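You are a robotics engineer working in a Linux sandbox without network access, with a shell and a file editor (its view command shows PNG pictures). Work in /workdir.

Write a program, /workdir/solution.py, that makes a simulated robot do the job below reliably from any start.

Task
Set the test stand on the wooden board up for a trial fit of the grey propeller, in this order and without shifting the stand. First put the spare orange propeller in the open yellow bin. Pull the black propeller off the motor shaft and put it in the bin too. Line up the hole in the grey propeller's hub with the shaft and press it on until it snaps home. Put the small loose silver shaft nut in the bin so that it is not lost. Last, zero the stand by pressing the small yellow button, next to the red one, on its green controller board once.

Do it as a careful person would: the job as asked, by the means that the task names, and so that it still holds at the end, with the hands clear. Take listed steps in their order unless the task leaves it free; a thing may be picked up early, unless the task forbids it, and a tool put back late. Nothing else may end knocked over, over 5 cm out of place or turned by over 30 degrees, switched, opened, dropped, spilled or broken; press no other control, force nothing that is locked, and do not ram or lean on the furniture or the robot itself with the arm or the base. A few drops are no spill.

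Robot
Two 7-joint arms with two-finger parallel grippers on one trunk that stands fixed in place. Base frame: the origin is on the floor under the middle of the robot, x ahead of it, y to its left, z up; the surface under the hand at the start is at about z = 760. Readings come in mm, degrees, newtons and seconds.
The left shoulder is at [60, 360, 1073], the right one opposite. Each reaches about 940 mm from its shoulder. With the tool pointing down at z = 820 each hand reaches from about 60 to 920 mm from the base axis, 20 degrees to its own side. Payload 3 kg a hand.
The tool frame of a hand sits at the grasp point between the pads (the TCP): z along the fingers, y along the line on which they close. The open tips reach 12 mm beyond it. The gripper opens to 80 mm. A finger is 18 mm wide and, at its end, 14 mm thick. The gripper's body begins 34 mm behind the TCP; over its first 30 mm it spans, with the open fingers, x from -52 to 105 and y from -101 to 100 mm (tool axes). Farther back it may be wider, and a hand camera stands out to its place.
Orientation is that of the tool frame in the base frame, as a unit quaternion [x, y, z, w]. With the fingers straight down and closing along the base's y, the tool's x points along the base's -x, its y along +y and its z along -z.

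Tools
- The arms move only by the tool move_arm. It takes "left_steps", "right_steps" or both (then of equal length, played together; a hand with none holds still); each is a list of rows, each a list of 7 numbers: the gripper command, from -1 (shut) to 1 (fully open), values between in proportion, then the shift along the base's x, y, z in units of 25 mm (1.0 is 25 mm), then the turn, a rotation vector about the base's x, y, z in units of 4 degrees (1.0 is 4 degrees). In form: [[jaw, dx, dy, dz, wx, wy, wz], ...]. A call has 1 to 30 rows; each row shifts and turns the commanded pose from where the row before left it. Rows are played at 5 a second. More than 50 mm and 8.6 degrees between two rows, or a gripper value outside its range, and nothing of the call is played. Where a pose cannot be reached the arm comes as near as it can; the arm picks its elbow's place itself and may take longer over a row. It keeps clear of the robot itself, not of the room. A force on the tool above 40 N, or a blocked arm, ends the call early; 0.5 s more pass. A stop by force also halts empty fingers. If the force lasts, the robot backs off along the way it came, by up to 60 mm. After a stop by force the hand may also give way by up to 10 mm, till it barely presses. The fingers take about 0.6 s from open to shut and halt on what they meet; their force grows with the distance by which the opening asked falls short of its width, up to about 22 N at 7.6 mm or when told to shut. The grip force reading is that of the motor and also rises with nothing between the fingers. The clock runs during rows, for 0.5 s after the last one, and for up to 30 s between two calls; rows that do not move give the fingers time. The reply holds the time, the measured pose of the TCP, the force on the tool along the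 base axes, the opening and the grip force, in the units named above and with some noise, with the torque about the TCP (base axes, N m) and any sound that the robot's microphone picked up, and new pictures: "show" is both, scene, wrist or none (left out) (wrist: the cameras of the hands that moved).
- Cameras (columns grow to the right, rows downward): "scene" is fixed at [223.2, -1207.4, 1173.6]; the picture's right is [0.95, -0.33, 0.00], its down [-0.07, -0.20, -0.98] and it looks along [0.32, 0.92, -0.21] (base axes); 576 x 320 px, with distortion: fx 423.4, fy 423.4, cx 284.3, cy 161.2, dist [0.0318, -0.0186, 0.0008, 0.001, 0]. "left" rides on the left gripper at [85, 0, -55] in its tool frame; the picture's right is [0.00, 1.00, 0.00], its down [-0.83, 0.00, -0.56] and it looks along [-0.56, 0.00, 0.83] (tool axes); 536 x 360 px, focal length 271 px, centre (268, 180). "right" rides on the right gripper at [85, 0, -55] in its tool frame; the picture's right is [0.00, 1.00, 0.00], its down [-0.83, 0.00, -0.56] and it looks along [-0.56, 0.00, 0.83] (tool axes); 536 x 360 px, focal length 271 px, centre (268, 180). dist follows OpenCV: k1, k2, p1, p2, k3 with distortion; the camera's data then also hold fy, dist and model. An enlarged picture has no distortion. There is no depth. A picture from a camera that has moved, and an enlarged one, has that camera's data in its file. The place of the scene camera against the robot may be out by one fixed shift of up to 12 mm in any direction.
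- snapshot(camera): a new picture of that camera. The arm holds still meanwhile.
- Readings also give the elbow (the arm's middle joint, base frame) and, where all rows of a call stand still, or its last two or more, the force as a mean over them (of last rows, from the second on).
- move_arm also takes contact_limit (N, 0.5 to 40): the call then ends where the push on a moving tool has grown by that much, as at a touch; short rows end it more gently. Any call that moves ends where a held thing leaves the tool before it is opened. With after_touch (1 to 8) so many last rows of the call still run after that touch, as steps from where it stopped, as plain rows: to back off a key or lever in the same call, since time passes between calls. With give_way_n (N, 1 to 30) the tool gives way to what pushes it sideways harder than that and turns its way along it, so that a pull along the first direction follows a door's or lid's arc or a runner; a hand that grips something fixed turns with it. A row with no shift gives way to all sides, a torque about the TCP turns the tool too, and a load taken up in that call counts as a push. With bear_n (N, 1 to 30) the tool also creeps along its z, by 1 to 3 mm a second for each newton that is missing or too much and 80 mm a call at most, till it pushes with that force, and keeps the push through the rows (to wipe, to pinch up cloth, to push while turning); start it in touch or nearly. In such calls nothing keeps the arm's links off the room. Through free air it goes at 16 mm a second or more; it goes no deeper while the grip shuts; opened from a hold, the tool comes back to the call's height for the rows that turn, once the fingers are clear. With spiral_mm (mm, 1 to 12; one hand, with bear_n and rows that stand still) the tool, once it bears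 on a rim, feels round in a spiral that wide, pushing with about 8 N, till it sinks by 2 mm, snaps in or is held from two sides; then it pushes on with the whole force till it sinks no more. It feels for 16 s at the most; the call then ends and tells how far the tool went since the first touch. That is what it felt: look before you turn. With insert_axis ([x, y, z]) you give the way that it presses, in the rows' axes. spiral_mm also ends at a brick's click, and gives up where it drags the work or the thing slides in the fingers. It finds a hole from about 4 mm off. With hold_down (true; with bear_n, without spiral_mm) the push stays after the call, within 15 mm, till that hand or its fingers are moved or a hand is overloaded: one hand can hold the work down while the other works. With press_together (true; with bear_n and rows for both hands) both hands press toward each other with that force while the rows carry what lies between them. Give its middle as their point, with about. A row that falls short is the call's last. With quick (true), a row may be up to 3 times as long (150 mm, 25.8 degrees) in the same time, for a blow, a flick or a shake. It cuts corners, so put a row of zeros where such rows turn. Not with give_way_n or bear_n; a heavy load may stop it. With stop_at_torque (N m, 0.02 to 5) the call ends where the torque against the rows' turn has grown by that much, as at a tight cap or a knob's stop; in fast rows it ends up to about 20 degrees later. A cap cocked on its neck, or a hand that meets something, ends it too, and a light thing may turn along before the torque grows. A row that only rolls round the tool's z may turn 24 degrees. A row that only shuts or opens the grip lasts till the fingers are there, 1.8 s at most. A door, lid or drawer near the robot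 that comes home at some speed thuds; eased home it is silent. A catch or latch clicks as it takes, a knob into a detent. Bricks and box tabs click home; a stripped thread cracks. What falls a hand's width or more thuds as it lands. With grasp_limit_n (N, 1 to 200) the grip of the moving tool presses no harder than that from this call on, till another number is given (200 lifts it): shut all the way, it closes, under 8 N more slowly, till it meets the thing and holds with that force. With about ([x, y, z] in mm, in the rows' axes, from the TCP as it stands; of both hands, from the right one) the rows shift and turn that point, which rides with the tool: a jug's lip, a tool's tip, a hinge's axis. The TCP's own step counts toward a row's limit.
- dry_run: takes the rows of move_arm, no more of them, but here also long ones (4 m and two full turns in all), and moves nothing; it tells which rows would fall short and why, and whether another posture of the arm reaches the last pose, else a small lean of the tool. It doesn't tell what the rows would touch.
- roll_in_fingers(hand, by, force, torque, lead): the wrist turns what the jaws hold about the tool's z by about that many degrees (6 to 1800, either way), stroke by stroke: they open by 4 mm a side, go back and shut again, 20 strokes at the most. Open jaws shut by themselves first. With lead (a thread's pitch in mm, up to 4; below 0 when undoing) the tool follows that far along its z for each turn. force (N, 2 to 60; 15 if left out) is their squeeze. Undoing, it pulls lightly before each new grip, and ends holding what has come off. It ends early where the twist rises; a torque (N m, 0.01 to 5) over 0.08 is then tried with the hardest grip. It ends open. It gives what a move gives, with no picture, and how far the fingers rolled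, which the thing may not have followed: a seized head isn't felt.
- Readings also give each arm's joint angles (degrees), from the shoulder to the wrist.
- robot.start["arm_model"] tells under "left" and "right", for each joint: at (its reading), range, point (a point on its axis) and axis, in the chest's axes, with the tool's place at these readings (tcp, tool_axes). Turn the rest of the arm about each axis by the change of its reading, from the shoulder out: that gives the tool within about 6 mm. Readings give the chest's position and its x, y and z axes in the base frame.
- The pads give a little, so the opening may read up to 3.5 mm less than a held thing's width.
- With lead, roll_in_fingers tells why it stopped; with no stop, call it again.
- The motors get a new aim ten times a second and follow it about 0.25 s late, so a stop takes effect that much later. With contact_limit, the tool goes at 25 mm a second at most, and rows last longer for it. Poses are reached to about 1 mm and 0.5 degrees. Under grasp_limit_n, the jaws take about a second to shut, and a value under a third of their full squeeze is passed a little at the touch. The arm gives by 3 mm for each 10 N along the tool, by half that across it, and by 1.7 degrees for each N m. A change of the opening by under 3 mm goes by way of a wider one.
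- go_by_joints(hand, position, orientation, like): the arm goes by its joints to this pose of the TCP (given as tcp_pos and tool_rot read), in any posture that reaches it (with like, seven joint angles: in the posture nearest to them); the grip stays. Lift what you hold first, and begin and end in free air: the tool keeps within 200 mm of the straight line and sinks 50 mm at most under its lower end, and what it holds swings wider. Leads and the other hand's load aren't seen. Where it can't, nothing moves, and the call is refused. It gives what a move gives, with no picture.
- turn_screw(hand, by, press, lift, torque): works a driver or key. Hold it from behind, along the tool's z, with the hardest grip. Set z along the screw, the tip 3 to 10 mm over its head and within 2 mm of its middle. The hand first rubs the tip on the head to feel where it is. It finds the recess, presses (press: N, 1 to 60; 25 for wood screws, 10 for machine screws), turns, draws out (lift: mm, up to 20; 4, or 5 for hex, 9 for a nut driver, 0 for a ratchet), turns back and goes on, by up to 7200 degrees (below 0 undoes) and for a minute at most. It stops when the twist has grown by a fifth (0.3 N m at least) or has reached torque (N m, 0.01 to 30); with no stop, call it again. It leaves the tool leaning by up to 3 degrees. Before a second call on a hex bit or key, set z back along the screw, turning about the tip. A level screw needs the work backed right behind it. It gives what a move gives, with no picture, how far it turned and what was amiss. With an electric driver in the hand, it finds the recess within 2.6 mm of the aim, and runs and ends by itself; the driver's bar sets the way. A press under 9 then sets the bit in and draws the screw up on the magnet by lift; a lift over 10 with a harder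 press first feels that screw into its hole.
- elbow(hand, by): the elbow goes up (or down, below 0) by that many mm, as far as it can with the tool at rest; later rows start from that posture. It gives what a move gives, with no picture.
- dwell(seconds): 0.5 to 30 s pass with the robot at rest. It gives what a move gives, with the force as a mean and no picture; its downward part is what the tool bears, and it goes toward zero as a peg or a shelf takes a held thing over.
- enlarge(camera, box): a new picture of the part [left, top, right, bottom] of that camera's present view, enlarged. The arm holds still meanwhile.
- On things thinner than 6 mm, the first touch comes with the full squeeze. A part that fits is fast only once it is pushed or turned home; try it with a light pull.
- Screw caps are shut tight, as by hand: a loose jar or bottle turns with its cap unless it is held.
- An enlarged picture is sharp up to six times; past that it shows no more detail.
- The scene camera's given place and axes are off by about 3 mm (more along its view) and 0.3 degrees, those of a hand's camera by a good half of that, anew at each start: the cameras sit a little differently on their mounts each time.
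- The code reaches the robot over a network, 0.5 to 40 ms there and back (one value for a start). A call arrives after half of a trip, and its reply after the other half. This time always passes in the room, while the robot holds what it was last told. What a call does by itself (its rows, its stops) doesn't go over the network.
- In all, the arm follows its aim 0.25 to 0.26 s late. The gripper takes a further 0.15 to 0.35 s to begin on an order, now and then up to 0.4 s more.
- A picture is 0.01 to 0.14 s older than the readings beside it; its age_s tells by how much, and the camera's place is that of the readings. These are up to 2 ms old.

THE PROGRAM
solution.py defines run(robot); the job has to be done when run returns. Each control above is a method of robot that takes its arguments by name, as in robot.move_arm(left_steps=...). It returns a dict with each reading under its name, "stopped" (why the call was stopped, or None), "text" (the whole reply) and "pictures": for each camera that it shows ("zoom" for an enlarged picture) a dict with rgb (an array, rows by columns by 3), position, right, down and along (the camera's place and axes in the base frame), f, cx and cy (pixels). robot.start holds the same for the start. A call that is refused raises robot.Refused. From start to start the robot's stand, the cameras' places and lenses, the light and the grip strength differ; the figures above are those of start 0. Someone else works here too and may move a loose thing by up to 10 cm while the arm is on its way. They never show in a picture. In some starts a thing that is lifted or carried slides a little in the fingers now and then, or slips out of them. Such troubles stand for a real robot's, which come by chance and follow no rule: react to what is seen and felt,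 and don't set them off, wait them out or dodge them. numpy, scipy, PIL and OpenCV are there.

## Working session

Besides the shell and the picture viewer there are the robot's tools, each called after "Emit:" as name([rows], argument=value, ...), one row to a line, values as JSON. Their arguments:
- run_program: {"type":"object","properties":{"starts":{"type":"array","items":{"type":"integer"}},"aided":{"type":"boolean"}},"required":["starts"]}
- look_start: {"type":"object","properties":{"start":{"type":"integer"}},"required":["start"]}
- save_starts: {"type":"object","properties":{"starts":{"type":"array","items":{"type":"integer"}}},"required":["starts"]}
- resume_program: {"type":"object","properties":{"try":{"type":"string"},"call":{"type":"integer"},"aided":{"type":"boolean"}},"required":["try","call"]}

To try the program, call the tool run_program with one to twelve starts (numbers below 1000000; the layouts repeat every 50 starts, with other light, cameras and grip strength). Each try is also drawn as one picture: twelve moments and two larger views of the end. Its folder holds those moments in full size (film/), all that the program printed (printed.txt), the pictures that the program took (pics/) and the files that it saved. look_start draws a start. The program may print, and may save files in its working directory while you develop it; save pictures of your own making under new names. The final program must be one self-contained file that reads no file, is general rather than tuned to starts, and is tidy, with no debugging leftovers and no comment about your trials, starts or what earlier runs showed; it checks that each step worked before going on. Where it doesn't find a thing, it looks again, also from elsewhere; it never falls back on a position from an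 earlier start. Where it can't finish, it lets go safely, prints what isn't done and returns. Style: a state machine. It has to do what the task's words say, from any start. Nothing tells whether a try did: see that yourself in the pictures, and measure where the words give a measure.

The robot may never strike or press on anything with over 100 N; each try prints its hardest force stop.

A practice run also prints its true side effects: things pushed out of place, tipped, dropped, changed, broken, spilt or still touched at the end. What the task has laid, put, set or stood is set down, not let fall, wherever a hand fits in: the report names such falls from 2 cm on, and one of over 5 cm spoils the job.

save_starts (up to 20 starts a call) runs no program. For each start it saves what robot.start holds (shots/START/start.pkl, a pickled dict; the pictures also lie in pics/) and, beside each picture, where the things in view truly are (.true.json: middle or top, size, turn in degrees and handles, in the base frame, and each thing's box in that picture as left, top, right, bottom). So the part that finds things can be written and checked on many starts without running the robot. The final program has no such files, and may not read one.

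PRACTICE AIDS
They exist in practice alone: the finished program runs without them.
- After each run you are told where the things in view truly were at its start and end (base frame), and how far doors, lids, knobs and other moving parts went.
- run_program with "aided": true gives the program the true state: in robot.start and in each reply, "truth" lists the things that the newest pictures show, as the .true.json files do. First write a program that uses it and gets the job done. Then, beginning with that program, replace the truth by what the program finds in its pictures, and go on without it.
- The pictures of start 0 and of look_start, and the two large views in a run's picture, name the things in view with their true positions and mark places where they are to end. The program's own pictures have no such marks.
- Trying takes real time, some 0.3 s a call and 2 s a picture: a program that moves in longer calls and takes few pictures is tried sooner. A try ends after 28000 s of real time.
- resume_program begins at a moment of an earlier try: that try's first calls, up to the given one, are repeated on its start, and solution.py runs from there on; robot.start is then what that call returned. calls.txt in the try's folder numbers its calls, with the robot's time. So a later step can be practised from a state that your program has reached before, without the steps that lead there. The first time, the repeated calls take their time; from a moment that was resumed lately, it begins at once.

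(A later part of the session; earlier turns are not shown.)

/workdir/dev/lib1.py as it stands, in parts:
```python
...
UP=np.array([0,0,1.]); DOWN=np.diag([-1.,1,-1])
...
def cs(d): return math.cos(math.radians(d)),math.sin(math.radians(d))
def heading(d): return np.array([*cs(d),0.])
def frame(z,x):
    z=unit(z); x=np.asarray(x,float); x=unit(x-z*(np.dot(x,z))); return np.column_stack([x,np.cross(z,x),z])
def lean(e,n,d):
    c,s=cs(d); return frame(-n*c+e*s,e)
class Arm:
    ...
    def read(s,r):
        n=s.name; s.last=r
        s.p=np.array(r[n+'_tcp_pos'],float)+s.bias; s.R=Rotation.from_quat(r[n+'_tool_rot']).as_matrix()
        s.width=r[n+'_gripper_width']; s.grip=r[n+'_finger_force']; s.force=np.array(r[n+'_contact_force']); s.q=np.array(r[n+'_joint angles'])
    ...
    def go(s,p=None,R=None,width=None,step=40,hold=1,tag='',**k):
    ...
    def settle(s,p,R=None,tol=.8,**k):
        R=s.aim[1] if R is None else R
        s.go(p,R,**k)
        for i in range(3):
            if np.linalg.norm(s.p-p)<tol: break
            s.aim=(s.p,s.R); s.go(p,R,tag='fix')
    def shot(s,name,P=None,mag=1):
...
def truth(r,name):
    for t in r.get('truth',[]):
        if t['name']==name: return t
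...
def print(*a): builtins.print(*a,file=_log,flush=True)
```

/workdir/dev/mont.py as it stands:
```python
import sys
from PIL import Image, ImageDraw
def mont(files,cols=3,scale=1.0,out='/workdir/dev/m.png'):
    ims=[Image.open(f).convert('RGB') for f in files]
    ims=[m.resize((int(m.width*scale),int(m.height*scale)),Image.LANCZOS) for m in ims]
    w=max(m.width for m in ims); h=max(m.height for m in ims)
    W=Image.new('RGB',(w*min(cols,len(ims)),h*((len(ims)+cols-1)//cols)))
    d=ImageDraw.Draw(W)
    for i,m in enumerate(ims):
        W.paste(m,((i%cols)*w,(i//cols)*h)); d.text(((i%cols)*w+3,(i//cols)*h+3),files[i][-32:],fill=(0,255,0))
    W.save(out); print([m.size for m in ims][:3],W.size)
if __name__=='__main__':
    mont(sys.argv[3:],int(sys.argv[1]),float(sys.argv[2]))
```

Emit:
run_program(starts=[1], aided=true)

```text
start 1: the program ran to its end; ended at 206 s after 208 calls; force stops 0; side effects: none; picture: runs/017_start1/film.png
truly, at the start (base frame, mm): orange propeller middle [450.0, -220.0, 765.0], turned -90.0 degrees; parts bin middle [450.0, 230.0, 822.0], turned -90.0 degrees; motor bell middle [727.0, -63.0, 874.0], turned to 0.0 degrees (shut 0.0, open 360.0); black propeller middle [711.0, -47.0, 874.0], turned -134.0 degrees; spinner nut middle [543.0, -120.0, 765.0], turned -90.0 degrees; pliers middle [685.0, 267.0, 768.0], turned -8.0 degrees; grey propeller middle [480.0, 0.0, 765.0], turned 0.0 degrees; plug adapter middle [681.0, 396.0, 764.0], turned -75.0 degrees
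truly, at the end (base frame, mm): orange propeller middle [450.0, -220.0, 765.0], turned -90.0 degrees; parts bin middle [450.0, 230.0, 822.0], turned -90.0 degrees; motor bell middle [727.0, -63.0, 874.0], turned to 0.0 degrees (shut 0.0, open 360.0); black propeller middle [711.0, -47.0, 874.0], turned -134.0 degrees; spinner nut middle [543.0, -120.0, 765.0], turned -90.0 degrees; zero button middle [810.0, -181.0, 785.0], slid to -0.0 (shut 0.0, open 1.0); record button middle [817.0, -169.0, 785.0], slid to -0.0 (shut 0.0, open 1.0); balance wire middle [819.0, -217.0, 780.0]; balance wire middle [818.0, -218.0, 778.0]; balance wire middle [818.0, -218.0, 776.0]; controller board middle [806.0, -145.0, 784.0], turned -30.0 degrees; battery lead middle [837.0, -238.0, 774.0]; jumper wire middle [871.0, -140.0, 831.0]; big battery's balance plug middle [857.0, -227.0, 772.0], turned -99.0 degrees; battery lead middle [837.0, -245.0, 774.0]; big battery middle [730.0, -180.0, 781.0], turned 148.0 degrees
truly, parts that move: motor bell turns from 0 (shut) to 360 (open) degrees: 0 at the start, 0 to 0 on the way, 0 at the end; zero button slides from 0 (shut) to 1 (open) mm: -0 at the start, -0 to 0.6 on the way, -0 at the end; record button slides from 0 (shut) to 1 (open) mm: -0 at the start, -0 to -0 on the way, -0 at the end
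```

```bash
cd /workdir; d=$(ls -d runs/*_start1 | tail -1); echo $d; grep '>>' $d/log.txt | cut -c1-150; grep -v '>>' $d/log.txt | cut -c1-200 | head -12
```

```text
runs/017_start1
>> 0 -3.5 [810.0, -183.0, 785.0]
>>   [ 0.1 -0.2  2.2] [ 0.2 -0.4  0.1] 0
>>   [ 0.1 -0.2  2.1] [-0.1 -0.9 -0.6] 0
>>   [ 0.1 -0.4  0.7] [ 0.  -0.5 -0.6] 0
>>   [-0.2 -0.1 -0.6] [ 0.7 -1.4  0.1] 0
>>   [-0.1 -0.2 -0.4] [ 0.8 -0.9  0. ] 0
>>   [-0.1 -0.2 -1. ] [ 0.9 -1.7  0.8] 0
>>   [ 0.1 -0.3 -1.4] [ 0.3 -0.4  0.6] 1
>>   [ 0.1 -0.3 -1.7] [-0.5 -1.   1.6] 0
>>   [ 0.1 -0.3 -1.8] [-0.4 -1.7  3.2] 0
>>   [ 0.1 -0.3 -1.9] [-1.  -1.4  5.2] 0
>>   [ 0.2 -0.2 -1.7] [ 0.4 -1.2  2.3] 0
>>   [ 0.  -0.2 -0.9] [ 0.2 -0.9 -0.5] 0
>>   [ 0.  -0.3  0.5] [ 0.7 -1.2 -0.7] 0
>> step 1 1 [-0.5 -1.4  5.9] a touch in row 9; it went on from row 13 | heard: click
>> step 2 2 [-0.6 -0.4  5.6] a touch in row 5; it went on from row 7 | heard: click, clic
>> step 2 1 [-0.3  0.4  6.2] a touch in row 5; it went on from row 7 | heard: click
>> step 4 4 [ 0.2 -0.   5.9] a touch in row 3; it went on from row 4 | heard: click, clic
>> 0 -3.5 [813.0, -183.0, 785.0]
>> 22 0 [813.0, -183.0, 785.0]
>>   [-6.1 -1.4 19.6] [ 1.3 -0.9 -0.1] 0
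>>   [-5.9 -1.3 18.8] [ 0.1  0.2 -0.7] 0
>>   [-5.3 -1.3 19.2] [-0.2 -0.8  0.1] 0
>>   [-5.5 -1.1 18.1] [ 0.5 -0.3 -0.2] 0
>>   [-5.4 -1.1 18.2] [-0.1 -0.1 -0.5] 0
>>   [-5.3 -1.  17.2] [ 0.9  0.4 -0.8] 0
>>   [-5.4 -1.  16.1] [ 1.  -0.7 -1. ] 0
>>   [-5.  -1.9 16.1] [ 0.3  0.8 -0.1] 0
>>   [-6.4 -1.5 14.3] [ 1.1  0.8 -0.4] 0
>>   [-5.7 -1.7 14.9] [ 1.7  0.1 -0.2] 0
>>   [-5.7 -1.7 16.1] [1.5 0.  0.1] 0
>>   [-5.  -1.6 17.4] [-0.1  0.7 -1. ] 0
>>   [-5.1 -1.2 18.5] [ 0.2 -1.4 -0.8] 0
>> step 1 3 [-5.9 -1.6  1.6] heard: click, click, click | stopped in row 13 (right hand):
>> step 2 4 [-6.3 -1.7  9.3] a touch in row 4; it went on from row 7 | heard: click, clic
>> step 2 1 [-5.6 -1.4  8.1] a touch in row 5; it went on from row 7 | heard: click
>> step 4 0 [-4.5 -1.4  0. ] stopped in row 4 (right hand): the force on the tool changed
>> 22 0 None
>> 22 -3 [809.0, -183.0, 785.0]
>>   [-2.4 -0.2  2.2] [ 0.7 -0.2 -0.1] 2
>>   [-2.2 -0.4  1.3] [ 0.7 -0.1 -0.2] 1
>>   [-2.2 -0.4  1.3] [ 0.4 -0.4  0.7] 0
>>   [-2.  -0.4  1.1] [-0.5 -0.7  2. ] 0
>>   [-2.  -0.4  1.1] [-1.3 -1.3  2.5] 0
>>   [-2.  -0.4  0.9] [0.1 1.1 3.3] 0
>>   [-2.  -0.5  0.9] [-0.7  0.6  3.8] 0
>>   [-2.1 -0.7  0.8] [-1.  -0.4  5.1] 0
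>>   [-1.6 -0.7  0.7] [-1.4  0.   5.9] 0
>>   [-1.6 -0.7  0.6] [ 0.  -0.4  6.2] 0
>>   [-1.6 -0.7  0.7] [ 0.5 -0.7  5.7] 0
>>   [-1.6 -0.6  0.9] [ 0.8 -1.1  4.6] 0
>>   [-1.8 -0.6  1.2] [0.8 0.1 2. ] 0
>> step 1 2 [-1.9  1.4  9.2] a touch in row 7; it went on from row 13 | heard: click, cli
>> step 2 2 [-0.9 -1.5  8.8] a touch in row 3; it went on from row 7 | heard: click, clic
>> step 2 0 [-1.4 -0.5  4.9] right hand out of reach, approached as far as the arm can: r
>> step 4 4 [-2.2 -0.8  9.5] a touch in row 3; it went on from row 4 | heard: click, clic
>> 22 -3 [809.0, -184.0, 785.0]
>> 10 0 [809.0, -184.0, 785.0]
>>   [-2.2 -0.2  1.9] [ 1.1 -0.5  0.2] 0
>>   [-2.2  0.   0.6] [-1.5  0.3  0.2] 0
>>   [-2.2 -0.1  0.7] [-1.1  0.  -1.4] 0
>>   [-2.4 -0.2 -0.3] [-0.4  0.  -0.7] 0
>>   [-2.2  0.8 -0.6] [-0.2 -0.3  0.5] 1
>>   [-2.4  0.  -1. ] [-0.6  1.2  1.6] 1
>>   [-2.4 -0.2 -1.3] [-0.6 -0.3  1.7] 2
>>   [-2.3 -0.1 -1.4] [-1.4  0.5  3.8] 0
>>   [-2.3 -0.1 -1.4] [-1.1 -0.4  4. ] 0
>>   [-2.3 -0.1 -1.4] [-0.2  1.   3.9] 0
>>   [-1.7  0.4 -1.2] [-0.5 -0.2  0.9] 0
>>   [-2.7 -0.1 -0.4] [-0.3  0.7  2.2] 3
>>   [-1.9  0.2  0.5] [-0.6  1.  -0.3] 0
>> step 1 4 [-0.8 -0.5  6.5] a touch in row 8; it went on from row 13 | heard: click, cli
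>> step 2 4 [-0.6  0.7  7.3] a touch in row 6; it went on from row 7 | heard: click, clic
>> step 2 3 [0.6 0.5 7.3] a touch in row 5; it went on from row 7 | heard: click, clic
>> step 4 2 [-1.1 -0.6  7.6] a touch in row 3; it went on from row 4 | heard: click, clic
>> 10 0 [811.0, -183.0, 785.0]
>> 10 -3 [811.0, -183.0, 785.0]
>>   [-1.7 -0.2  1.7] [ 1.  -0.1 -0.3] 0
>>   [-1.9 -0.1  1.3] [1.4 1.1 0.9] 0
>>   [-2.1  0.   0.6] [ 1.5  0.  -1. ] 0
>>   [-2.6  0.3  0.2] [ 0.9 -0.3  1.3] 1
>>   [-2.7  0.1 -0.4] [1.7 0.2 2. ] 3
>>   [-2.4  0.  -0.5] [ 1.6 -0.4  3.1] 2
>>   [-2.4  0.1 -0.6] [2.2 0.1 2.2] 0
>>   [-2.5  0.1 -0.6] [0.2 0.2 2.2] 0
>>   [-2.4  0.1 -0.6] [ 1.6 -1.   2.7] 0
>>   [-2.2  0.1 -0.8] [-0.5 -0.2  4.1] 0
>>   [-2.2  0.1 -0.8] [0.1 0.1 3.2] 0
>>   [-2.7  0.3 -0.4] [-0.2  0.4  2. ] 0
>>   [-2.8  0.3  0.3] [0.6 0.8 0.3] 0
>> step 1 2 [-2.  -0.5  6.6] a touch in row 7; it went on from row 13 | heard: click, cli
>> step 2 3 [-1.5 -1.7  7.6] a touch in row 5; it went on from row 7 | heard: click, clic
>> step 2 1 [-2.5  0.5  8. ] a touch in row 5; it went on from row 7 | heard: click
>> step 4 3 [-2.   0.6 -0.8] heard: click, click, click | stopped in row 4 (right hand): 
>> 10 -3 [810.0, -181.0, 785.0]
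2  left [ 480.  380. 1080.] err [ 0.2 -0.4 -1.5] 0.0 F [ 0.5  0.1 -0.4] w 80.1 0.1 J [  5 -22  -7 141  -3  62   0]  
4  right [ 600. -260. 1020.] err [0.3 0.7 0.1] 0.2 F [-0.8 -0.3  0.1] w 0.0 30.6 J [  5   3   6 122  -1  54  11]  
10  right [ 813.5 -189.6  938. ] err [-0.5 -0.2 -1.6] 0.1 F [ 0.2  0.1 -0.4] w 0.0 30.2 J [  -1   53   23   61  -20   70 -139]  
11  right [ 813.5 -189.6  828. ] err [ 0.  -0.  -2.6] 0.1 F [ 0.1 -0.1 -0.6] w 0.0 29.5 J [   0   62   21   62  -21   60 -138]  
12  right [ 813.5 -189.6  800. ] err [ 0.  -0.2 -1.5] 0.1 F [0.2 0.4 0.4] w 0.0 29.4 J [   0   64   20   60  -22   59 -138]  
13 fix right [ 813.5 -189.6  800. ] err [ 0.1 -0.2  0.3] 0.1 F [-0.3  0.9  0.3] w 0.0 30.0 J [   0   64   21   61  -22   59 -138]  
23  right [ 813.5 -189.6  802. ] err [ 0.1  0.8 -0.1] 0.0 F [0.1 1.6 0.7] w 0.0 30.2 J [   1   64   21   60  -22   59 -138]  
24 fix right [ 813.5 -189.6  802. ] err [ 0.1 -0.1 -0.3] 0.0 F [ 0.6 -0.7  0. ] w 0.0 30.2 J [   0   64   21   61  -22   59 -138]  
28  right [ 813.5 -189.6  802. ] err [0.2 0.6 0.5] 0.0 F [ 0.1 -0.4 -0.4] w 0.0 30.2 J [   0   64   21   60  -22   59 -138]  
29 fix right [ 813.5 -189.6  802. ] err [ 0.1  0.6 -0.6] 0.0 F [ 0.8  0.1 -0.1] w 0.0 30.0 J [   0   64   21   60  -22   59 -138]  
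30 fix right [ 813.5 -189.6  802. ] err [-0.1 -0.4  0.5] 0.0 F [ 0.6 -0.3 -0.3] w 0.0 30.2 J [   0   64   21   61  -22   59 -138]  
31 fix right [ 813.5 -189.6  802. ] err [-0.1 -0.4  0.4] 0.0 F [ 0.3  0.5 -0.6] w 0.0 30.1 J [   0   64   21   61  -22   59 -138]  
```

```bash
cd /workdir; d=runs/017_start1; grep -n -A8 '>> 0 -3.5 \[813' $d/log.txt | cut -c1-330; grep -n -B3 -A6 '>> 22 -3 \[809.0, -183' $d/log.txt | cut -c1-300;  python3 dev/mont.py 3 0.9 $d/a0_3.png $d/z0_3.png $d/a22_0.png $d/z22_0.png $d/a10_0.png $d/z10_3.png
```

```text
40:>> 0 -3.5 [813.0, -183.0, 785.0]
41-47  right [ 823.4 -192.1  933.8] err [ -5.5   1.1 -60.8] 12.6 F [-0.5 -0.2 -0.1] w 0.0 30.4 J [   4   72   23   33  -16   85 -145]  right hand out of reach, approached as far as the arm can: row 2 (row 2: the arm is stretched; short by 8.0 mm and 2.0 degrees)
42-48  right [ 823.4 -192.1  823.8] err [-5.8  0.4 48.9] 12.1 F [ 1.  -0.6  0.7] w 0.0 30.7 J [   5   74   21   29  -14   87 -146]  right hand out of reach, approached as far as the arm can: row 1 (row 1: the arm is stretched; short by 22.0 mm and 6.0 degrees)
43->> 22 0 [813.0, -183.0, 785.0]
44-49  right [ 823.4 -192.1  795.8] err [-6.4  0.8 48.1] 0.2 F [-0.1 -0.1 -0.6] w 0.0 29.7 J [   7   76   16   28  -10   85 -147]  right hand out of reach, approached as far as the arm can: row 4 (row 4: the arm is stretched; short by 10.0 mm and 0.0 degrees)
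45-50 fix right [ 823.4 -192.1  795.8] err [-5.9  0.7 33.8] 0.1 F [ 0.2 -0.5  0.5] w 0.0 29.8 J [   7   78   14   27   -9   84 -147]  right hand out of reach, approached as far as the arm can: row 1 (row 1: the arm is stretched; short by 10.0 mm and 0.0 degrees)
46-50 fix right [ 823.4 -192.1  795.8] err [-5.9  0.7 29.1] 0.2 F [-0.1 -0.5  0.5] w 0.0 29.9 J [   7   78   14   27   -9   84 -147]  right hand out of reach, approached as far as the arm can: row 1 (row 1: the arm is stretched; short by 29.0 mm and 0.0 degrees)
47-51 fix right [ 823.4 -192.1  795.8] err [-5.6 -0.3 19.5] 0.5 F [-0.6  0.1  0.5] w 0.0 30.0 J [   8   77    9   31   -4   81 -148]  right hand out of reach, approached as far as the arm can: row 1 (row 1: the arm is stretched; short by 21.0 mm and 0.0 degrees)
48->>   [-6.1 -1.4 19.6] [ 1.3 -0.9 -0.1] 0
82->> 22 0 None
83-83  right [ 820.5 -191.1  933.8] err [  -3.5   -2.5 -127.4] 12.0 F [ 0.2 -0.2  0.6] w 0.0 30.2 J [   9   80    6   26    0   82 -149]  right hand out of reach, approached as far as the arm can: row 1 (row 1: the arm is stretched; short by 24.0 mm and 2.0 degrees)
84-84  right [ 820.5 -191.1  823.8] err [ -4.6  -2.5 -17.3] 11.8 F [-0.6  0.9 -0.6] w 0.0 30.3 J [   9   79    6   28    0   82 -149]  right hand out of reach, approached as far as the arm can: row 1 (row 1: the arm is stretched; short by 8.0 mm and 6.0 degrees)
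85:>> 22 -3 [809.0, -183.0, 785.0]
86-85  right [ 816.5 -191.1  795.8] err [-2.3 -0.7 -0.4] 0.1 F [ 0.2 -0.2  1.4] w 0.0 30.0 J [  10   83    6   22    0   84 -149]  heard: click
87-85 fix right [ 816.5 -191.1  795.8] err [-2.3 -0.7 -0.4] 0.1 F [ 0.4 -0.5  2. ] w 0.0 30.2 J [  10   83    6   22    0   84 -149]  right hand out of reach, approached as far as the arm can: row 1 (row 1: the arm is stretched; short by 5.0 mm and 0.0 degrees)
88-86 fix right [ 816.5 -191.1  795.8] err [-2.2  0.6  0.3] 0.1 F [0.1 0.5 0.8] w 0.0 30.1 J [  10   82    6   23    0   83 -148]  
89-87 fix right [ 816.5 -191.1  795.8] err [-2.2  0.5  0.2] 0.1 F [-0.5  0.4  1.4] w 0.0 29.8 J [  10   82    6   23    0   83 -148]  right hand out of reach, approached as far as the arm can: row 1 (row 1: the arm is stretched; short by 5.0 mm and 0.0 degrees)
90->>   [-2.4 -0.2  2.2] [ 0.7 -0.2 -0.1] 2
91->>   [-2.2 -0.4  1.3] [ 0.7 -0.1 -0.2] 1
[(482, 324), (482, 324), (482, 324)] (1446, 648)
```

View /workdir/dev/m.png

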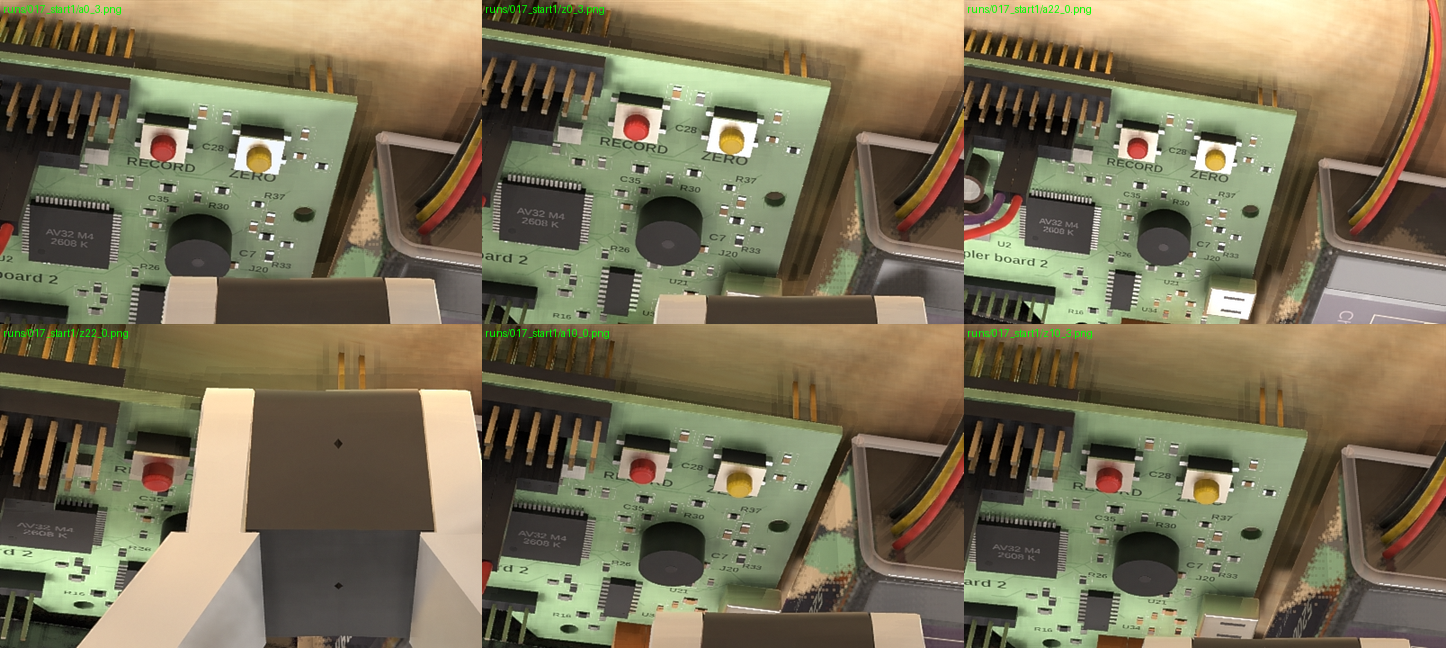

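```bash
cd /workdir; cat > dev/e13.py <<'E'
def run(robot):
    Lf,A=Arm(robot,'left'),Arm(robot,'right')
    off=np.array(truth(robot.start,'parts bin')['centre'])-[550,180,822]; off[2]=0
    Lf.go([480,380,1080],DOWN)
    Bt=off+[910,-233,786]; f=heading(-15); l=heading(75)
    A.go([600,-260,1020],DOWN,width=0)
    def mv(rows,**k):
        r=robot.move_arm(right_steps=[[-1,*(float(x) for x in np.array(d)/25),0,0,0] for d in rows],**k); A.read(r); A.aim=(A.p,A.R); return r
    for th,of in [(0,0),(10,0)]:
        R=lean(-f,UP,-th); 
        Pb=Bt+of*f-5*l-R@[9,0,12]
        A.go(Pb+[0,0,140],R); A.go(Pb+[0,0,10],R); r=A.shot('a%d_%d'%(th,-of),Bt,4); t=truth(r,'zero button'); print('>>',th,of,t and t['centre'],truth(r,'controller board'))
        if t: Bt=np.array(t['handles'][0]); Pb=Bt+of*f-5*l-R@[9,0,12]
        A.settle(Pb+[0,0,1],step=10,tol=.4)
        f0=A.force
        for i in range(14):
            r=mv([[0,0,-.5]]); c=r['text'].count('click'); r=A.shot('s%d_%d'%(th,i),Bt,6); t=truth(r,'zero button'); print('>>  ',A.p-Pb,A.force-f0,c,r['text'].count('click'),t and (t['now'],t['centre']))
            if A.force[2]-f0[2]>7: break
        for i in range(2):
            r=robot.dwell(seconds=2); print('>> dwell',r['text'].count('click'))
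        r=mv([[0,0,10]]); print('>> up',r['text'].count('click'))
E
cat dev/lib1.py dev/e13.py > solution.py
```

```text
(no output)
```

Emit:
run_program(starts=[1], aided=true)

```text
start 1: the program ran to its end; ended at 50 s after 77 calls; force stops 0; side effects: jumper i is still touched; picture: runs/018_start1/film.png
truly, at the start (base frame, mm): orange propeller middle [450.0, -220.0, 765.0], turned -90.0 degrees; parts bin middle [450.0, 230.0, 822.0], turned -90.0 degrees; motor bell middle [727.0, -63.0, 874.0], turned to 0.0 degrees (shut 0.0, open 360.0); black propeller middle [711.0, -47.0, 874.0], turned -134.0 degrees; spinner nut middle [543.0, -120.0, 765.0], turned -90.0 degrees; pliers middle [685.0, 267.0, 768.0], turned -8.0 degrees; grey propeller middle [480.0, 0.0, 765.0], turned 0.0 degrees; plug adapter middle [681.0, 396.0, 764.0], turned -75.0 degrees
truly, at the end (base frame, mm): orange propeller middle [450.0, -220.0, 765.0], turned -90.0 degrees; parts bin middle [450.0, 230.0, 822.0], turned -90.0 degrees; motor bell middle [727.0, -63.0, 874.0], turned to 0.0 degrees (shut 0.0, open 360.0); black propeller middle [711.0, -47.0, 874.0], turned -134.0 degrees; spinner nut middle [543.0, -120.0, 765.0], turned -90.0 degrees; zero button middle [807.0, -182.0, 785.0], slid to -0.0 (shut 0.0, open 1.0); record button middle [815.0, -172.0, 785.0], slid to -0.0 (shut 0.0, open 1.0); balance wire middle [818.0, -217.0, 780.0]; balance wire middle [818.0, -218.0, 778.0]; balance wire middle [818.0, -218.0, 776.0]; controller board middle [805.0, -146.0, 784.0], turned -34.0 degrees; battery lead middle [837.0, -238.0, 774.0]; big battery's balance plug middle [857.0, -227.0, 772.0], turned -99.0 degrees; battery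 lead middle [837.0, -245.0, 774.0]; jumper wire middle [869.0, -142.0, 832.0]; big battery middle [730.0, -180.0, 781.0], turned 148.0 degrees
truly, parts that move: motor bell turns from 0 (shut) to 360 (open) degrees: 0 at the start, 0 to 0 on the way, 0 at the end; zero button slides from 0 (shut) to 1 (open) mm: -0 at the start, -0 to 0.6 on the way, -0 at the end; record button slides from 0 (shut) to 1 (open) mm: -0 at the start, -0 to -0 on the way, -0 at the end
```

```bash
cd /workdir; d=$(ls -d runs/*_start1 | tail -1); echo $d; grep '>>' $d/log.txt | cut -c1-250; python3 dev/mont.py 3 0.9 $d/s0_0.png $d/s0_4.png $d/s0_8.png $d/s10_0.png $d/s10_4.png $d/s10_8.png
```

```text
runs/018_start1
>> 0 0 [810.0, -183.0, 785.0] {'name': 'controller board', 'centre': [805.0, -147.0, 784.0], 'size': [62.0, 30.0, 83.0], 'yaw': -29.0, 'tilt': 90, 'foot_top_z': [769.0, 799.0]}
>>   [ 0.8 -0.   0.2] [ 0.  -0.3 -0.7] 0 0 (-0.0, [810.0, -183.0, 785.0])
>>   [ 0.8 -0.   0.3] [ 0.3 -0.9 -0.7] 0 0 (-0.0, [810.0, -183.0, 785.0])
>>   [ 0.8  0.2 -0.7] [ 0.8 -1.2 -0.8] 0 0 (-0.0, [810.0, -183.0, 785.0])
>>   [ 1.   0.1 -1.1] [-0.5 -1.1  0.8] 0 0 (0.1, [810.0, -183.0, 784.0])
>>   [ 1.   0.1 -1.1] [ 1.1 -1.1  1.8] 0 0 (0.2, [810.0, -183.0, 784.0])
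>>   [ 0.9  0.1 -1.2] [ 0.2 -0.6  0.9] 0 0 (0.3, [810.0, -183.0, 784.0])
>>   [ 0.9 -0.  -1.5] [-1.3 -0.7  2.6] 1 0 (0.6, [810.0, -183.0, 784.0])
>>   [ 1.  -0.  -1.6] [-0.7 -1.7  3.3] 0 0 (0.6, [810.0, -183.0, 784.0])
>>   [ 1.   0.1 -1.6] [-0.5 -1.5  2.9] 0 0 (0.6, [810.0, -183.0, 784.0])
>>   [ 1.   0.1 -1.6] [-0.7 -1.6  3.3] 0 0 (0.6, [810.0, -183.0, 784.0])
>>   [ 1.1  0.1 -1.7] [-1.  -0.8  4.7] 0 0 (0.6, [810.0, -183.0, 784.0])
>>   [ 1.1  0.1 -1.7] [-1.3 -0.9  4.8] 0 0 (0.6, [810.0, -183.0, 784.0])
>>   [ 1.5  0.3 -2.8] [-0.4 -1.4  6.6] 0 0 (-0.0, [810.0, -182.0, 785.0])
>>   [ 1.8  0.3 -2.9] [-2.2 -1.7  7.8] 0 0 (-0.0, [810.0, -182.0, 785.0])
>> dwell 0
>> dwell 0
>> up 0
>> 10 0 [808.0, -183.0, 785.0] {'name': 'controller board', 'centre': [805.0, -147.0, 784.0], 'size': [62.0, 30.0, 83.0], 'yaw': -34.0, 'tilt': 90, 'foot_top_z': [769.0, 799.0]}
>>   [-0.2 -0.   0.7] [ 1.5 -0.8 -0.1] 0 0 (-0.0, [808.0, -183.0, 785.0])
>>   [-0.4 -0.  -0.2] [ 1.  -1.2 -0.5] 0 0 (-0.0, [808.0, -183.0, 785.0])
>>   [-0.4 -0.  -0.2] [ 0.2  0.  -0.1] 0 0 (-0.0, [808.0, -183.0, 785.0])
>>   [-0.3 -0.1 -1.1] [ 1.4 -0.4  0.2] 0 0 (-0.0, [808.0, -183.0, 785.0])
>>   [-0.3 -0.1 -1.1] [ 1.  -0.3 -0.3] 0 0 (-0.0, [808.0, -183.0, 785.0])
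>>   [-0.2 -0.1 -1.5] [ 0.5 -0.7 -0.1] 0 0 (0.3, [808.0, -183.0, 784.0])
>>   [-0.2 -0.1 -1.5] [ 1.2 -0.8  1.3] 0 0 (0.3, [808.0, -183.0, 784.0])
>>   [-0.1 -0.1 -1.7] [ 0.3 -0.2  1.4] 1 0 (0.6, [808.0, -183.0, 784.0])
>>   [-0.1 -0.1 -1.8] [ 1.1 -0.7  2.4] 0 0 (0.6, [808.0, -183.0, 784.0])
>>   [-0.1 -0.1 -1.9] [ 0.1 -0.7  3.4] 0 0 (0.6, [808.0, -183.0, 784.0])
>>   [-0.1 -0.1 -1.9] [ 0.5 -0.3  2.8] 0 0 (0.6, [808.0, -183.0, 784.0])
>>   [ 0.  -0.1 -2.1] [ 0.3 -0.9  4.4] 0 0 (0.6, [808.0, -183.0, 784.0])
>>   [ 0.  -0.  -2.1] [-0.3 -1.9  4.4] 0 0 (0.6, [808.0, -183.0, 784.0])
>>   [ 0.   0.1 -2.3] [-1.2 -1.7  6.6] 0 0 (0.6, [808.0, -183.0, 784.0])
>> dwell 0
>> dwell 0
>> up 0
[(482, 324), (482, 324), (482, 324)] (1446, 648)
```

View /workdir/dev/m.png

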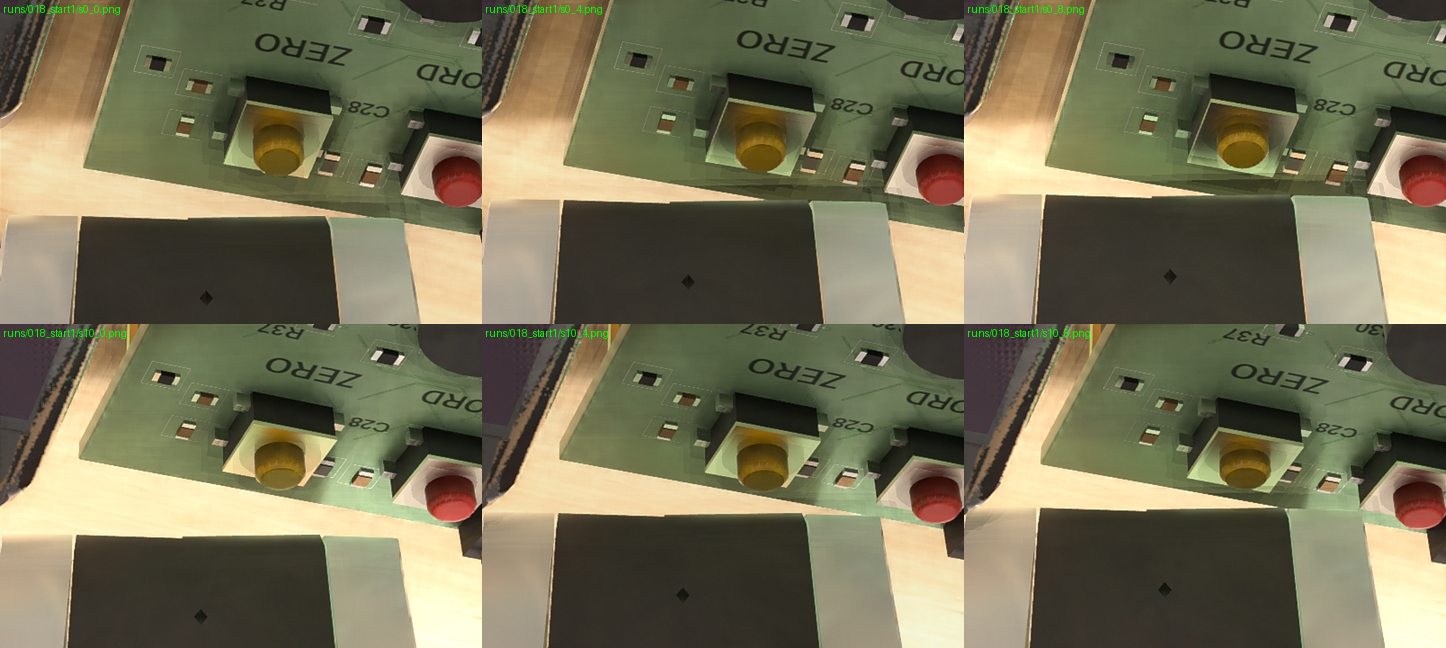

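```bash
cd /workdir; cat > dev/e14.py <<'E'
def run(robot):
    Lf,A=Arm(robot,'left'),Arm(robot,'right')
    off=np.array(truth(robot.start,'parts bin')['centre'])-[550,180,822]; off[2]=0
    Lf.go([480,380,1080],DOWN)
    Bt=off+[910,-233,786]
    A.go([600,-260,1020],DOWN,width=0)
    def mv(rows,**k):
        r=robot.move_arm(right_steps=[[-1,*(float(x) for x in np.array(d)/25),0,0,0] for d in rows],**k); A.read(r); A.aim=(A.p,A.R); return r
    for hd,th,of in [(40,30,-3),(40,30,-1.5),(40,30,0),(30,24,-3),(30,24,-1)]:
      f=heading(hd); l=heading(hd+90); R=lean(-f,UP,-th)
      for rep in range(4):
        Pb=Bt+of*f-4*l-R@[9,0,12]
        A.go(Pb-20*f+[0,0,70],R); r=A.shot('a',Bt,4); t=truth(r,'zero button')
        if t: Bt=np.array(t['handles'][0]); Pb=Bt+of*f-4*l-R@[9,0,12]
        A.go(Pb+[0,0,15],step=20); A.settle(Pb+[0,0,3],step=10,tol=.6)
        f0=A.force
        for i in range(24):
            r=mv([[0,0,-.5]]); c=r['text'].count('click')
            if c or A.force[2]-f0[2]>5: break
        e,F=A.p-Pb,A.force-f0
        r=mv([[0,0,10]]); print('>>',hd,th,of,t and t['centre'],i,e,F,'clicks',c,r['text'].count('click'))
    A.go(Pb-20*f+[0,0,70],R); r=A.shot('a',Bt,4); t=truth(r,'zero button'); print('>>',t)
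E
cat dev/lib1.py dev/e14.py > solution.py
```

```text
(no output)
```

Emit:
run_program(starts=[0,11], aided=true)

```text
start 0: the program ran to its end; ended at 357 s after 427 calls; force stops 7, the hardest at 40 N; side effects: module was pushed out of place; tester was pushed out of place; module plug was pushed out of place; module red lead was pushed out of place; picture: runs/019_start0/film.png
truly, at the start (base frame, mm): orange propeller middle [550.0, -270.0, 765.0], turned -90.0 degrees; parts bin middle [550.0, 180.0, 822.0], turned -90.0 degrees; motor bell middle [827.0, -113.0, 874.0], turned to 0.0 degrees (shut 0.0, open 360.0); black propeller middle [811.0, -97.0, 874.0], turned -134.0 degrees; spinner nut middle [643.0, -170.0, 765.0], turned -90.0 degrees; grey propeller middle [580.0, -50.0, 765.0], turned 0.0 degrees; pliers middle [785.0, 217.0, 768.0], turned -8.0 degrees; marker pen middle [460.0, -450.0, 769.0], turned -90.0 degrees
truly, at the end (base frame, mm): orange propeller middle [550.0, -270.0, 765.0], turned -90.0 degrees; parts bin middle [550.0, 180.0, 822.0], turned -90.0 degrees; motor bell middle [835.0, -84.0, 874.0], turned to -0.7 degrees (shut 0.0, open 360.0); black propeller middle [820.0, -66.0, 874.0], turned -138.0 degrees; spinner nut middle [643.0, -170.0, 765.0], turned -90.0 degrees; zero button middle [909.0, -212.0, 785.0], slid to -0.0 (shut 0.0, open 1.0); record button middle [917.0, -202.0, 785.0], slid to -0.0 (shut 0.0, open 1.0); balance wire middle [916.0, -246.0, 781.0]; jumper wire middle [974.0, -177.0, 837.0]; balance wire middle [916.0, -246.0, 778.0]; balance wire middle [916.0, -247.0, 776.0]; controller board middle [909.0, -176.0, 784.0], turned -37.0 degrees; big battery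 middle [831.0, -202.0, 781.0], turned 143.0 degrees; battery lead middle [933.0, -270.0, 774.0]; battery lead middle [932.0, -277.0, 774.0]; jumper wire middle [965.0, -138.0, 826.0]
truly, parts that move: motor bell turns from 0 (shut) to 360 (open) degrees: 0 at the start, -0.8 to 0 on the way, -0.7 at the end; zero button slides from 0 (shut) to 1 (open) mm: -0 at the start, -0 to 0.6 on the way, -0 at the end; record button slides from 0 (shut) to 1 (open) mm: -0 at the start, -0 to -0 on the way, -0 at the end

start 11: the program ran to its end; ended at 291 s after 358 calls; force stops 0; side effects: record key was pressed out of turn; picture: runs/019_start11/film.png
truly, at the start (base frame, mm): orange propeller middle [550.0, -220.0, 765.0], turned -90.0 degrees; parts bin middle [550.0, 230.0, 822.0], turned -90.0 degrees; motor bell middle [827.0, -63.0, 874.0], turned to 0.0 degrees (shut 0.0, open 360.0); black propeller middle [811.0, -47.0, 874.0], turned -134.0 degrees; spinner nut middle [643.0, -120.0, 765.0], turned -90.0 degrees; marker pen middle [460.0, -400.0, 769.0], turned -90.0 degrees; pliers middle [785.0, 267.0, 768.0], turned -8.0 degrees; grey propeller middle [580.0, 0.0, 765.0], turned 0.0 degrees
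truly, at the end (base frame, mm): orange propeller middle [550.0, -220.0, 765.0], turned -90.0 degrees; parts bin middle [550.0, 230.0, 822.0], turned -90.0 degrees; motor bell middle [826.0, -57.0, 874.0], turned to -0.1 degrees (shut 0.0, open 360.0); black propeller middle [809.0, -41.0, 874.0], turned -135.0 degrees; spinner nut middle [643.0, -120.0, 765.0], turned -90.0 degrees; zero button middle [903.0, -181.0, 785.0], slid to -0.0 (shut 0.0, open 1.0); record button middle [910.0, -170.0, 785.0], slid to -0.0 (shut 0.0, open 1.0); balance wire middle [915.0, -214.0, 780.0]; balance wire middle [915.0, -214.0, 778.0]; jumper wire middle [963.0, -138.0, 832.0]; balance wire middle [915.0, -215.0, 776.0]; controller board middle [901.0, -145.0, 784.0], turned -34.0 degrees; big battery middle [828.0, -175.0, 781.0], turned 147.0 degrees; battery lead middle [934.0, -235.0, 774.0]; battery lead middle [934.0, -242.0, 774.0]; big battery's balance plug middle [954.0, -224.0, 772.0], turned -99.0 degrees
truly, parts that move: motor bell turns from 0 (shut) to 360 (open) degrees: 0 at the start, -0.1 to 0 on the way, -0.1 at the end; zero button slides from 0 (shut) to 1 (open) mm: -0 at the start, -0 to 0.6 on the way, -0 at the end; record button slides from 0 (shut) to 1 (open) mm: -0 at the start, -0 to -0 on the way, -0 at the end
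```

```bash
cd /workdir; for d in runs/019*; do echo $d; grep '>>' $d/log.txt | cut -c1-150; grep -c 'out of reach' $d/log.txt; grep -v '>>' $d/log.txt | grep -c click; done; grep -v '>>' runs/019_start11/log.txt | tail -4 | cut -c1-250
```

```text
runs/019_start0
>> 40 30 -3 [910.0, -233.0, 785.0] 15 [-0.1 -1.8 -2.8] [-1.1 -1.2  1.9] clicks 1 0
>> 40 30 -3 [911.0, -232.0, 785.0] 10 [-0.5  0.4 -2.1] [-0.3  0.1  2.4] clicks 1 0
>> 40 30 -3 [911.0, -232.0, 785.0] 11 [-0.3 -1.8 -2.9] [-0.7 -0.1  0.6] clicks 3 0
>> 40 30 -3 [911.0, -232.0, 785.0] 9 [ 1.5 -0.1 -1.7] [-0.3 -0.6  0.5] clicks 1 0
>> 40 30 -1.5 [911.0, -232.0, 785.0] 8 [-0.7  1.1 -1.1] [0.2 0.1 1.3] clicks 1 0
>> 40 30 -1.5 [910.0, -232.0, 785.0] 11 [ 0.   1.1 -1.3] [0.5 0.3 1.6] clicks 1 0
>> 40 30 -1.5 [911.0, -232.0, 785.0] 10 [ 1.7 -0.2 -1.7] [0.6 0.2 1.1] clicks 1 0
>> 40 30 -1.5 [910.0, -231.0, 785.0] 8 [ 1.4  0.4 -1.6] [-0.4  0.1  2.8] clicks 1 0
>> 40 30 0 [910.0, -231.0, 785.0] 9 [-1.3  0.5 -1.5] [0.1 0.7 0.5] clicks 1 0
>> 40 30 0 [910.0, -232.0, 785.0] 14 [ 0.2  0.4 -4.6] [-1.3  0.   0.4] clicks 2 0
>> 40 30 0 [920.0, -227.0, 785.0] 8 [ 0.2  0.2 -1.2] [-1.   1.2  1.6] clicks 1 0
>> 40 30 0 [919.0, -227.0, 785.0] 8 [ 1.6 -0.8 -1.2] [-1.2  1.   1. ] clicks 2 0
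>> 30 24 -3 [921.0, -224.0, 785.0] 23 [-4.4 -4.3  4.9] [1.3 2.9 0. ] clicks 0 0
>> 30 24 -3 [922.0, -219.0, 785.0] 20 [-5.7 -1.  -4.3] [ 0.8  1.5 -1.3] clicks 1 0
>> 30 24 -3 [922.0, -214.0, 785.0] 23 [-6.1 -2.1 -2.1] [ 0.  -1.1 -0.1] clicks 0 0
>> 30 24 -3 [917.0, -211.0, 785.0] 12 [-2.4 -1.5 -3.1] [0.1 0.  1.4] clicks 1 0
>> 30 24 -1 [916.0, -210.0, 785.0] 11 [-3.8 -0.4 -2.6] [-0.4  1.   0.1] clicks 4 0
>> 30 24 -1 [915.0, -208.0, 785.0] 13 [-1.4 -1.5 -0.4] [-0.5  0.6  1. ] clicks 1 0
>> 30 24 -1 [910.0, -212.0, 785.0] 17 [ 2.1  1.3 -3. ] [-0.9 -0.3  6.3] clicks 0 0
>> 30 24 -1 [909.0, -212.0, 785.0] 9 [ 0.6 -0.7 -1.4] [-1.3  0.   1.7] clicks 1 0
>> {'name': 'zero button', 'centre': [909.0, -212.0, 785.0], 'handles': [[909.0, -212.0, 786.0]], 'moves': 'slides', 'axis': [0.0, 0.0, -1.0], 'now': 
18
0
runs/019_start11
>> 40 30 -3 [910.0, -183.0, 785.0] 7 [ 1.4  1.1 -1.2] [-1.2  1.1  0.5] clicks 1 0
>> 40 30 -3 [910.0, -183.0, 785.0] 11 [-0.  -1.2 -2.4] [-1.   0.8  0.1] clicks 1 0
>> 40 30 -3 [910.0, -183.0, 785.0] 11 [ 0.6  0.4 -1.8] [1.  0.1 1.9] clicks 1 0
>> 40 30 -3 [910.0, -183.0, 785.0] 12 [ 1.   0.2 -1.7] [-0.6 -0.8  1.8] clicks 1 0
>> 40 30 -1.5 [914.0, -185.0, 785.0] 9 [-1.3 -0.8 -1.8] [-1.1 -0.9  1.6] clicks 2 0
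>> 40 30 -1.5 [914.0, -184.0, 785.0] 10 [ 0.9 -0.2 -1.7] [1.3 0.2 0.2] clicks 1 0
>> 40 30 -1.5 [914.0, -184.0, 785.0] 9 [ 0.6  0.5 -1.4] [-0.1 -1.3  0.9] clicks 1 0
>> 40 30 -1.5 [914.0, -183.0, 785.0] 10 [-0.1 -1.5 -2. ] [-0.8  0.2  0.4] clicks 1 0
>> 40 30 0 [912.0, -182.0, 785.0] 8 [ 0.1  0.9 -1.1] [0.1 0.3 0.2] clicks 1 0
>> 40 30 0 [912.0, -182.0, 785.0] 9 [-0.8  0.6 -1.5] [ 0.5 -0.4  2.1] clicks 1 0
>> 40 30 0 [910.0, -186.0, 785.0] 11 [-1.  -0.5 -1.8] [-0.5  0.1  0.6] clicks 3 0
>> 40 30 0 [911.0, -186.0, 785.0] 13 [ 0.5  1.4 -3.8] [-1.   2.1 -0.1] clicks 1 0
>> 30 24 -3 [905.0, -186.0, 785.0] 9 [ 0.4  0.4 -1.8] [0.8 0.1 0.9] clicks 1 0
>> 30 24 -3 [905.0, -185.0, 785.0] 9 [ 0.3  0.3 -1.6] [0.2 0.  0.8] clicks 1 1
>> 30 24 -3 [905.0, -185.0, 785.0] 10 [ 0.3  0.3 -2. ] [-1.5  0.4  3.1] clicks 1 0
>> 30 24 -3 [905.0, -185.0, 785.0] 12 [ 0.5 -0.3 -1.9] [-0.2 -0.8  2.5] clicks 1 0
>> 30 24 -1 [905.0, -184.0, 785.0] 10 [-0.   0.1 -1.6] [-0.2 -1.1  3. ] clicks 1 0
>> 30 24 -1 [905.0, -183.0, 785.0] 9 [-0.6 -0.2 -1.6] [-2.   2.3  2.1] clicks 1 0
>> 30 24 -1 [904.0, -182.0, 785.0] 8 [-0.1 -0.4 -1.2] [1.2 1.3 0.9] clicks 1 0
>> 30 24 -1 [903.0, -181.0, 785.0] 8 [ 0.3 -0.  -1.2] [-0.3 -1.   0.8] clicks 1 1
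>> {'name': 'zero button', 'centre': [903.0, -181.0, 785.0], 'handles': [[903.0, -181.0, 786.0]], 'moves': 'slides', 'axis': [0.0, 0.0, -1.0], 'now': 
0
0
280  right [ 907.  -183.3  803.6] err [1.5 0.9 0.4] 0.2 F [-0.2 -0.1  0.1] w 0.0 30.1 J [  7  78   8  39   1  41 -23]  
281 fix right [ 907.  -183.3  803.6] err [-0.3 -0.6 -0.1] 0.3 F [ 0.4  0.3 -1. ] w 0.0 30.5 J [  7  77   8  41   1  40 -23]  
282 fix right [ 907.  -183.3  803.6] err [ 0.5 -0.3 -0.1] 0.3 F [ 0.   0.3 -0.2] w 0.0 30.0 J [  7  77   9  41   1  40 -23]  
290  right [ 889.7 -193.3  870.6] err [-1.   0.1 -0.4] 0.3 F [0.2 0.1 0.1] w 0.0 30.1 J [  5  61   9  61   2  36 -23]  
```

```bash
cd /workdir; cat > dev/e15.py <<'E'
def run(robot):
    Lf,A=Arm(robot,'left'),Arm(robot,'right')
    off=np.array(truth(robot.start,'parts bin')['centre'])-[550,180,822]; off[2]=0
    Lf.go([480,380,1080],DOWN)
    Bt=off+[910,-233,786]
    A.go([600,-260,1020],DOWN,width=0)
    def mv(rows,**k):
        r=robot.move_arm(right_steps=[[-1,*(float(x) for x in np.array(d)/25),0,0,0] for d in rows],**k); A.read(r); A.aim=(A.p,A.R); return r
    for name,hd,th in [('near',40,30),('side',38,28),('far',40,30),('far',40,40)]:
        f=heading(hd); l=heading(hd+90); z=-UP*cs(th)[0]+f*cs(th)[1]
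        R=frame(z,{'near':-f,'far':f,'side':-l}[name])
        Pb=Bt-R@{'near':[9,0,12],'far':[-9,0,12],'side':[5,-13*np.sign(R[:,1]@f),12]}[name]+[0,0,25]
        A.go(Bt+[-170,-80,150],R); A.go(Pb-20*f+[0,0,50],R); A.shot(name+str(th),Bt,2)
        A.go(Pb+[0,0,15],step=20); A.settle(Pb+[0,0,3],step=10,tol=.6)
        print('>>',name,hd,th)
        for i in range(10):
            r=mv([[0,0,-.5]]); print('>> step',A.p-Pb,A.q,A.force)
        for i in range(4):
            r=robot.dwell(seconds=.5); A.read(r); print('>> dwell',A.p-Pb,A.q)
        for i in range(4):
            r=mv([[0,0,-.4]]*3); print('>> step3',A.p-Pb,A.q)
        A.shot(name+str(th)+'b',Bt,3)
        A.go(Pb-20*f+[0,0,50],R);A.go(Bt+[-170,-80,150],R)
E
cat dev/lib1.py dev/e15.py > solution.py
```

```text
(no output)
```

Emit:
run_program(starts=[0], aided=true)

```text
start 0: the program ran to its end; ended at 116 s after 114 calls; force stops 0; side effects: none; picture: runs/020_start0/film.png
truly, at the start (base frame, mm): orange propeller middle [550.0, -270.0, 765.0], turned -90.0 degrees; parts bin middle [550.0, 180.0, 822.0], turned -90.0 degrees; motor bell middle [827.0, -113.0, 874.0], turned to 0.0 degrees (shut 0.0, open 360.0); black propeller middle [811.0, -97.0, 874.0], turned -134.0 degrees; spinner nut middle [643.0, -170.0, 765.0], turned -90.0 degrees; grey propeller middle [580.0, -50.0, 765.0], turned 0.0 degrees; pliers middle [785.0, 217.0, 768.0], turned -8.0 degrees; marker pen middle [460.0, -450.0, 769.0], turned -90.0 degrees
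truly, at the end (base frame, mm): orange propeller middle [550.0, -270.0, 765.0], turned -90.0 degrees; parts bin middle [550.0, 180.0, 822.0], turned -90.0 degrees; motor bell middle [827.0, -113.0, 874.0], turned to 0.0 degrees (shut 0.0, open 360.0); black propeller middle [811.0, -97.0, 874.0], turned -134.0 degrees; spinner nut middle [643.0, -170.0, 765.0], turned -90.0 degrees; big battery middle [830.0, -230.0, 781.0], turned 148.0 degrees; 4 mm hex key middle [730.0, -465.0, 762.0], turned -70.0 degrees; balance wire middle [919.0, -267.0, 780.0]; balance wire middle [918.0, -267.0, 778.0]; balance wire middle [918.0, -268.0, 776.0]; logger's USB plug middle [857.0, -449.0, 764.0], turned 96.0 degrees; record button middle [916.0, -221.0, 785.0], slid to -0.0 (shut 0.0, open 1.0); small screw middle [783.0, -491.0, 762.0], turned -70.0 degrees; battery lead middle [937.0, -295.0, 774.0]; battery lead middle [937.0, -288.0, 774.0]; small screw middle [820.0, -487.0, 762.0], turned -15.0 degrees
truly, parts that move: motor bell turns from 0 (shut) to 360 (open) degrees: 0 at the start, 0 to 0 on the way, 0 at the end; zero button slides from 0 (shut) to 1 (open) mm: -0 at the start, -0 to -0 on the way, -0 at the end; record button slides from 0 (shut) to 1 (open) mm: -0 at the start, -0 to -0 on the way, -0 at the end
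```

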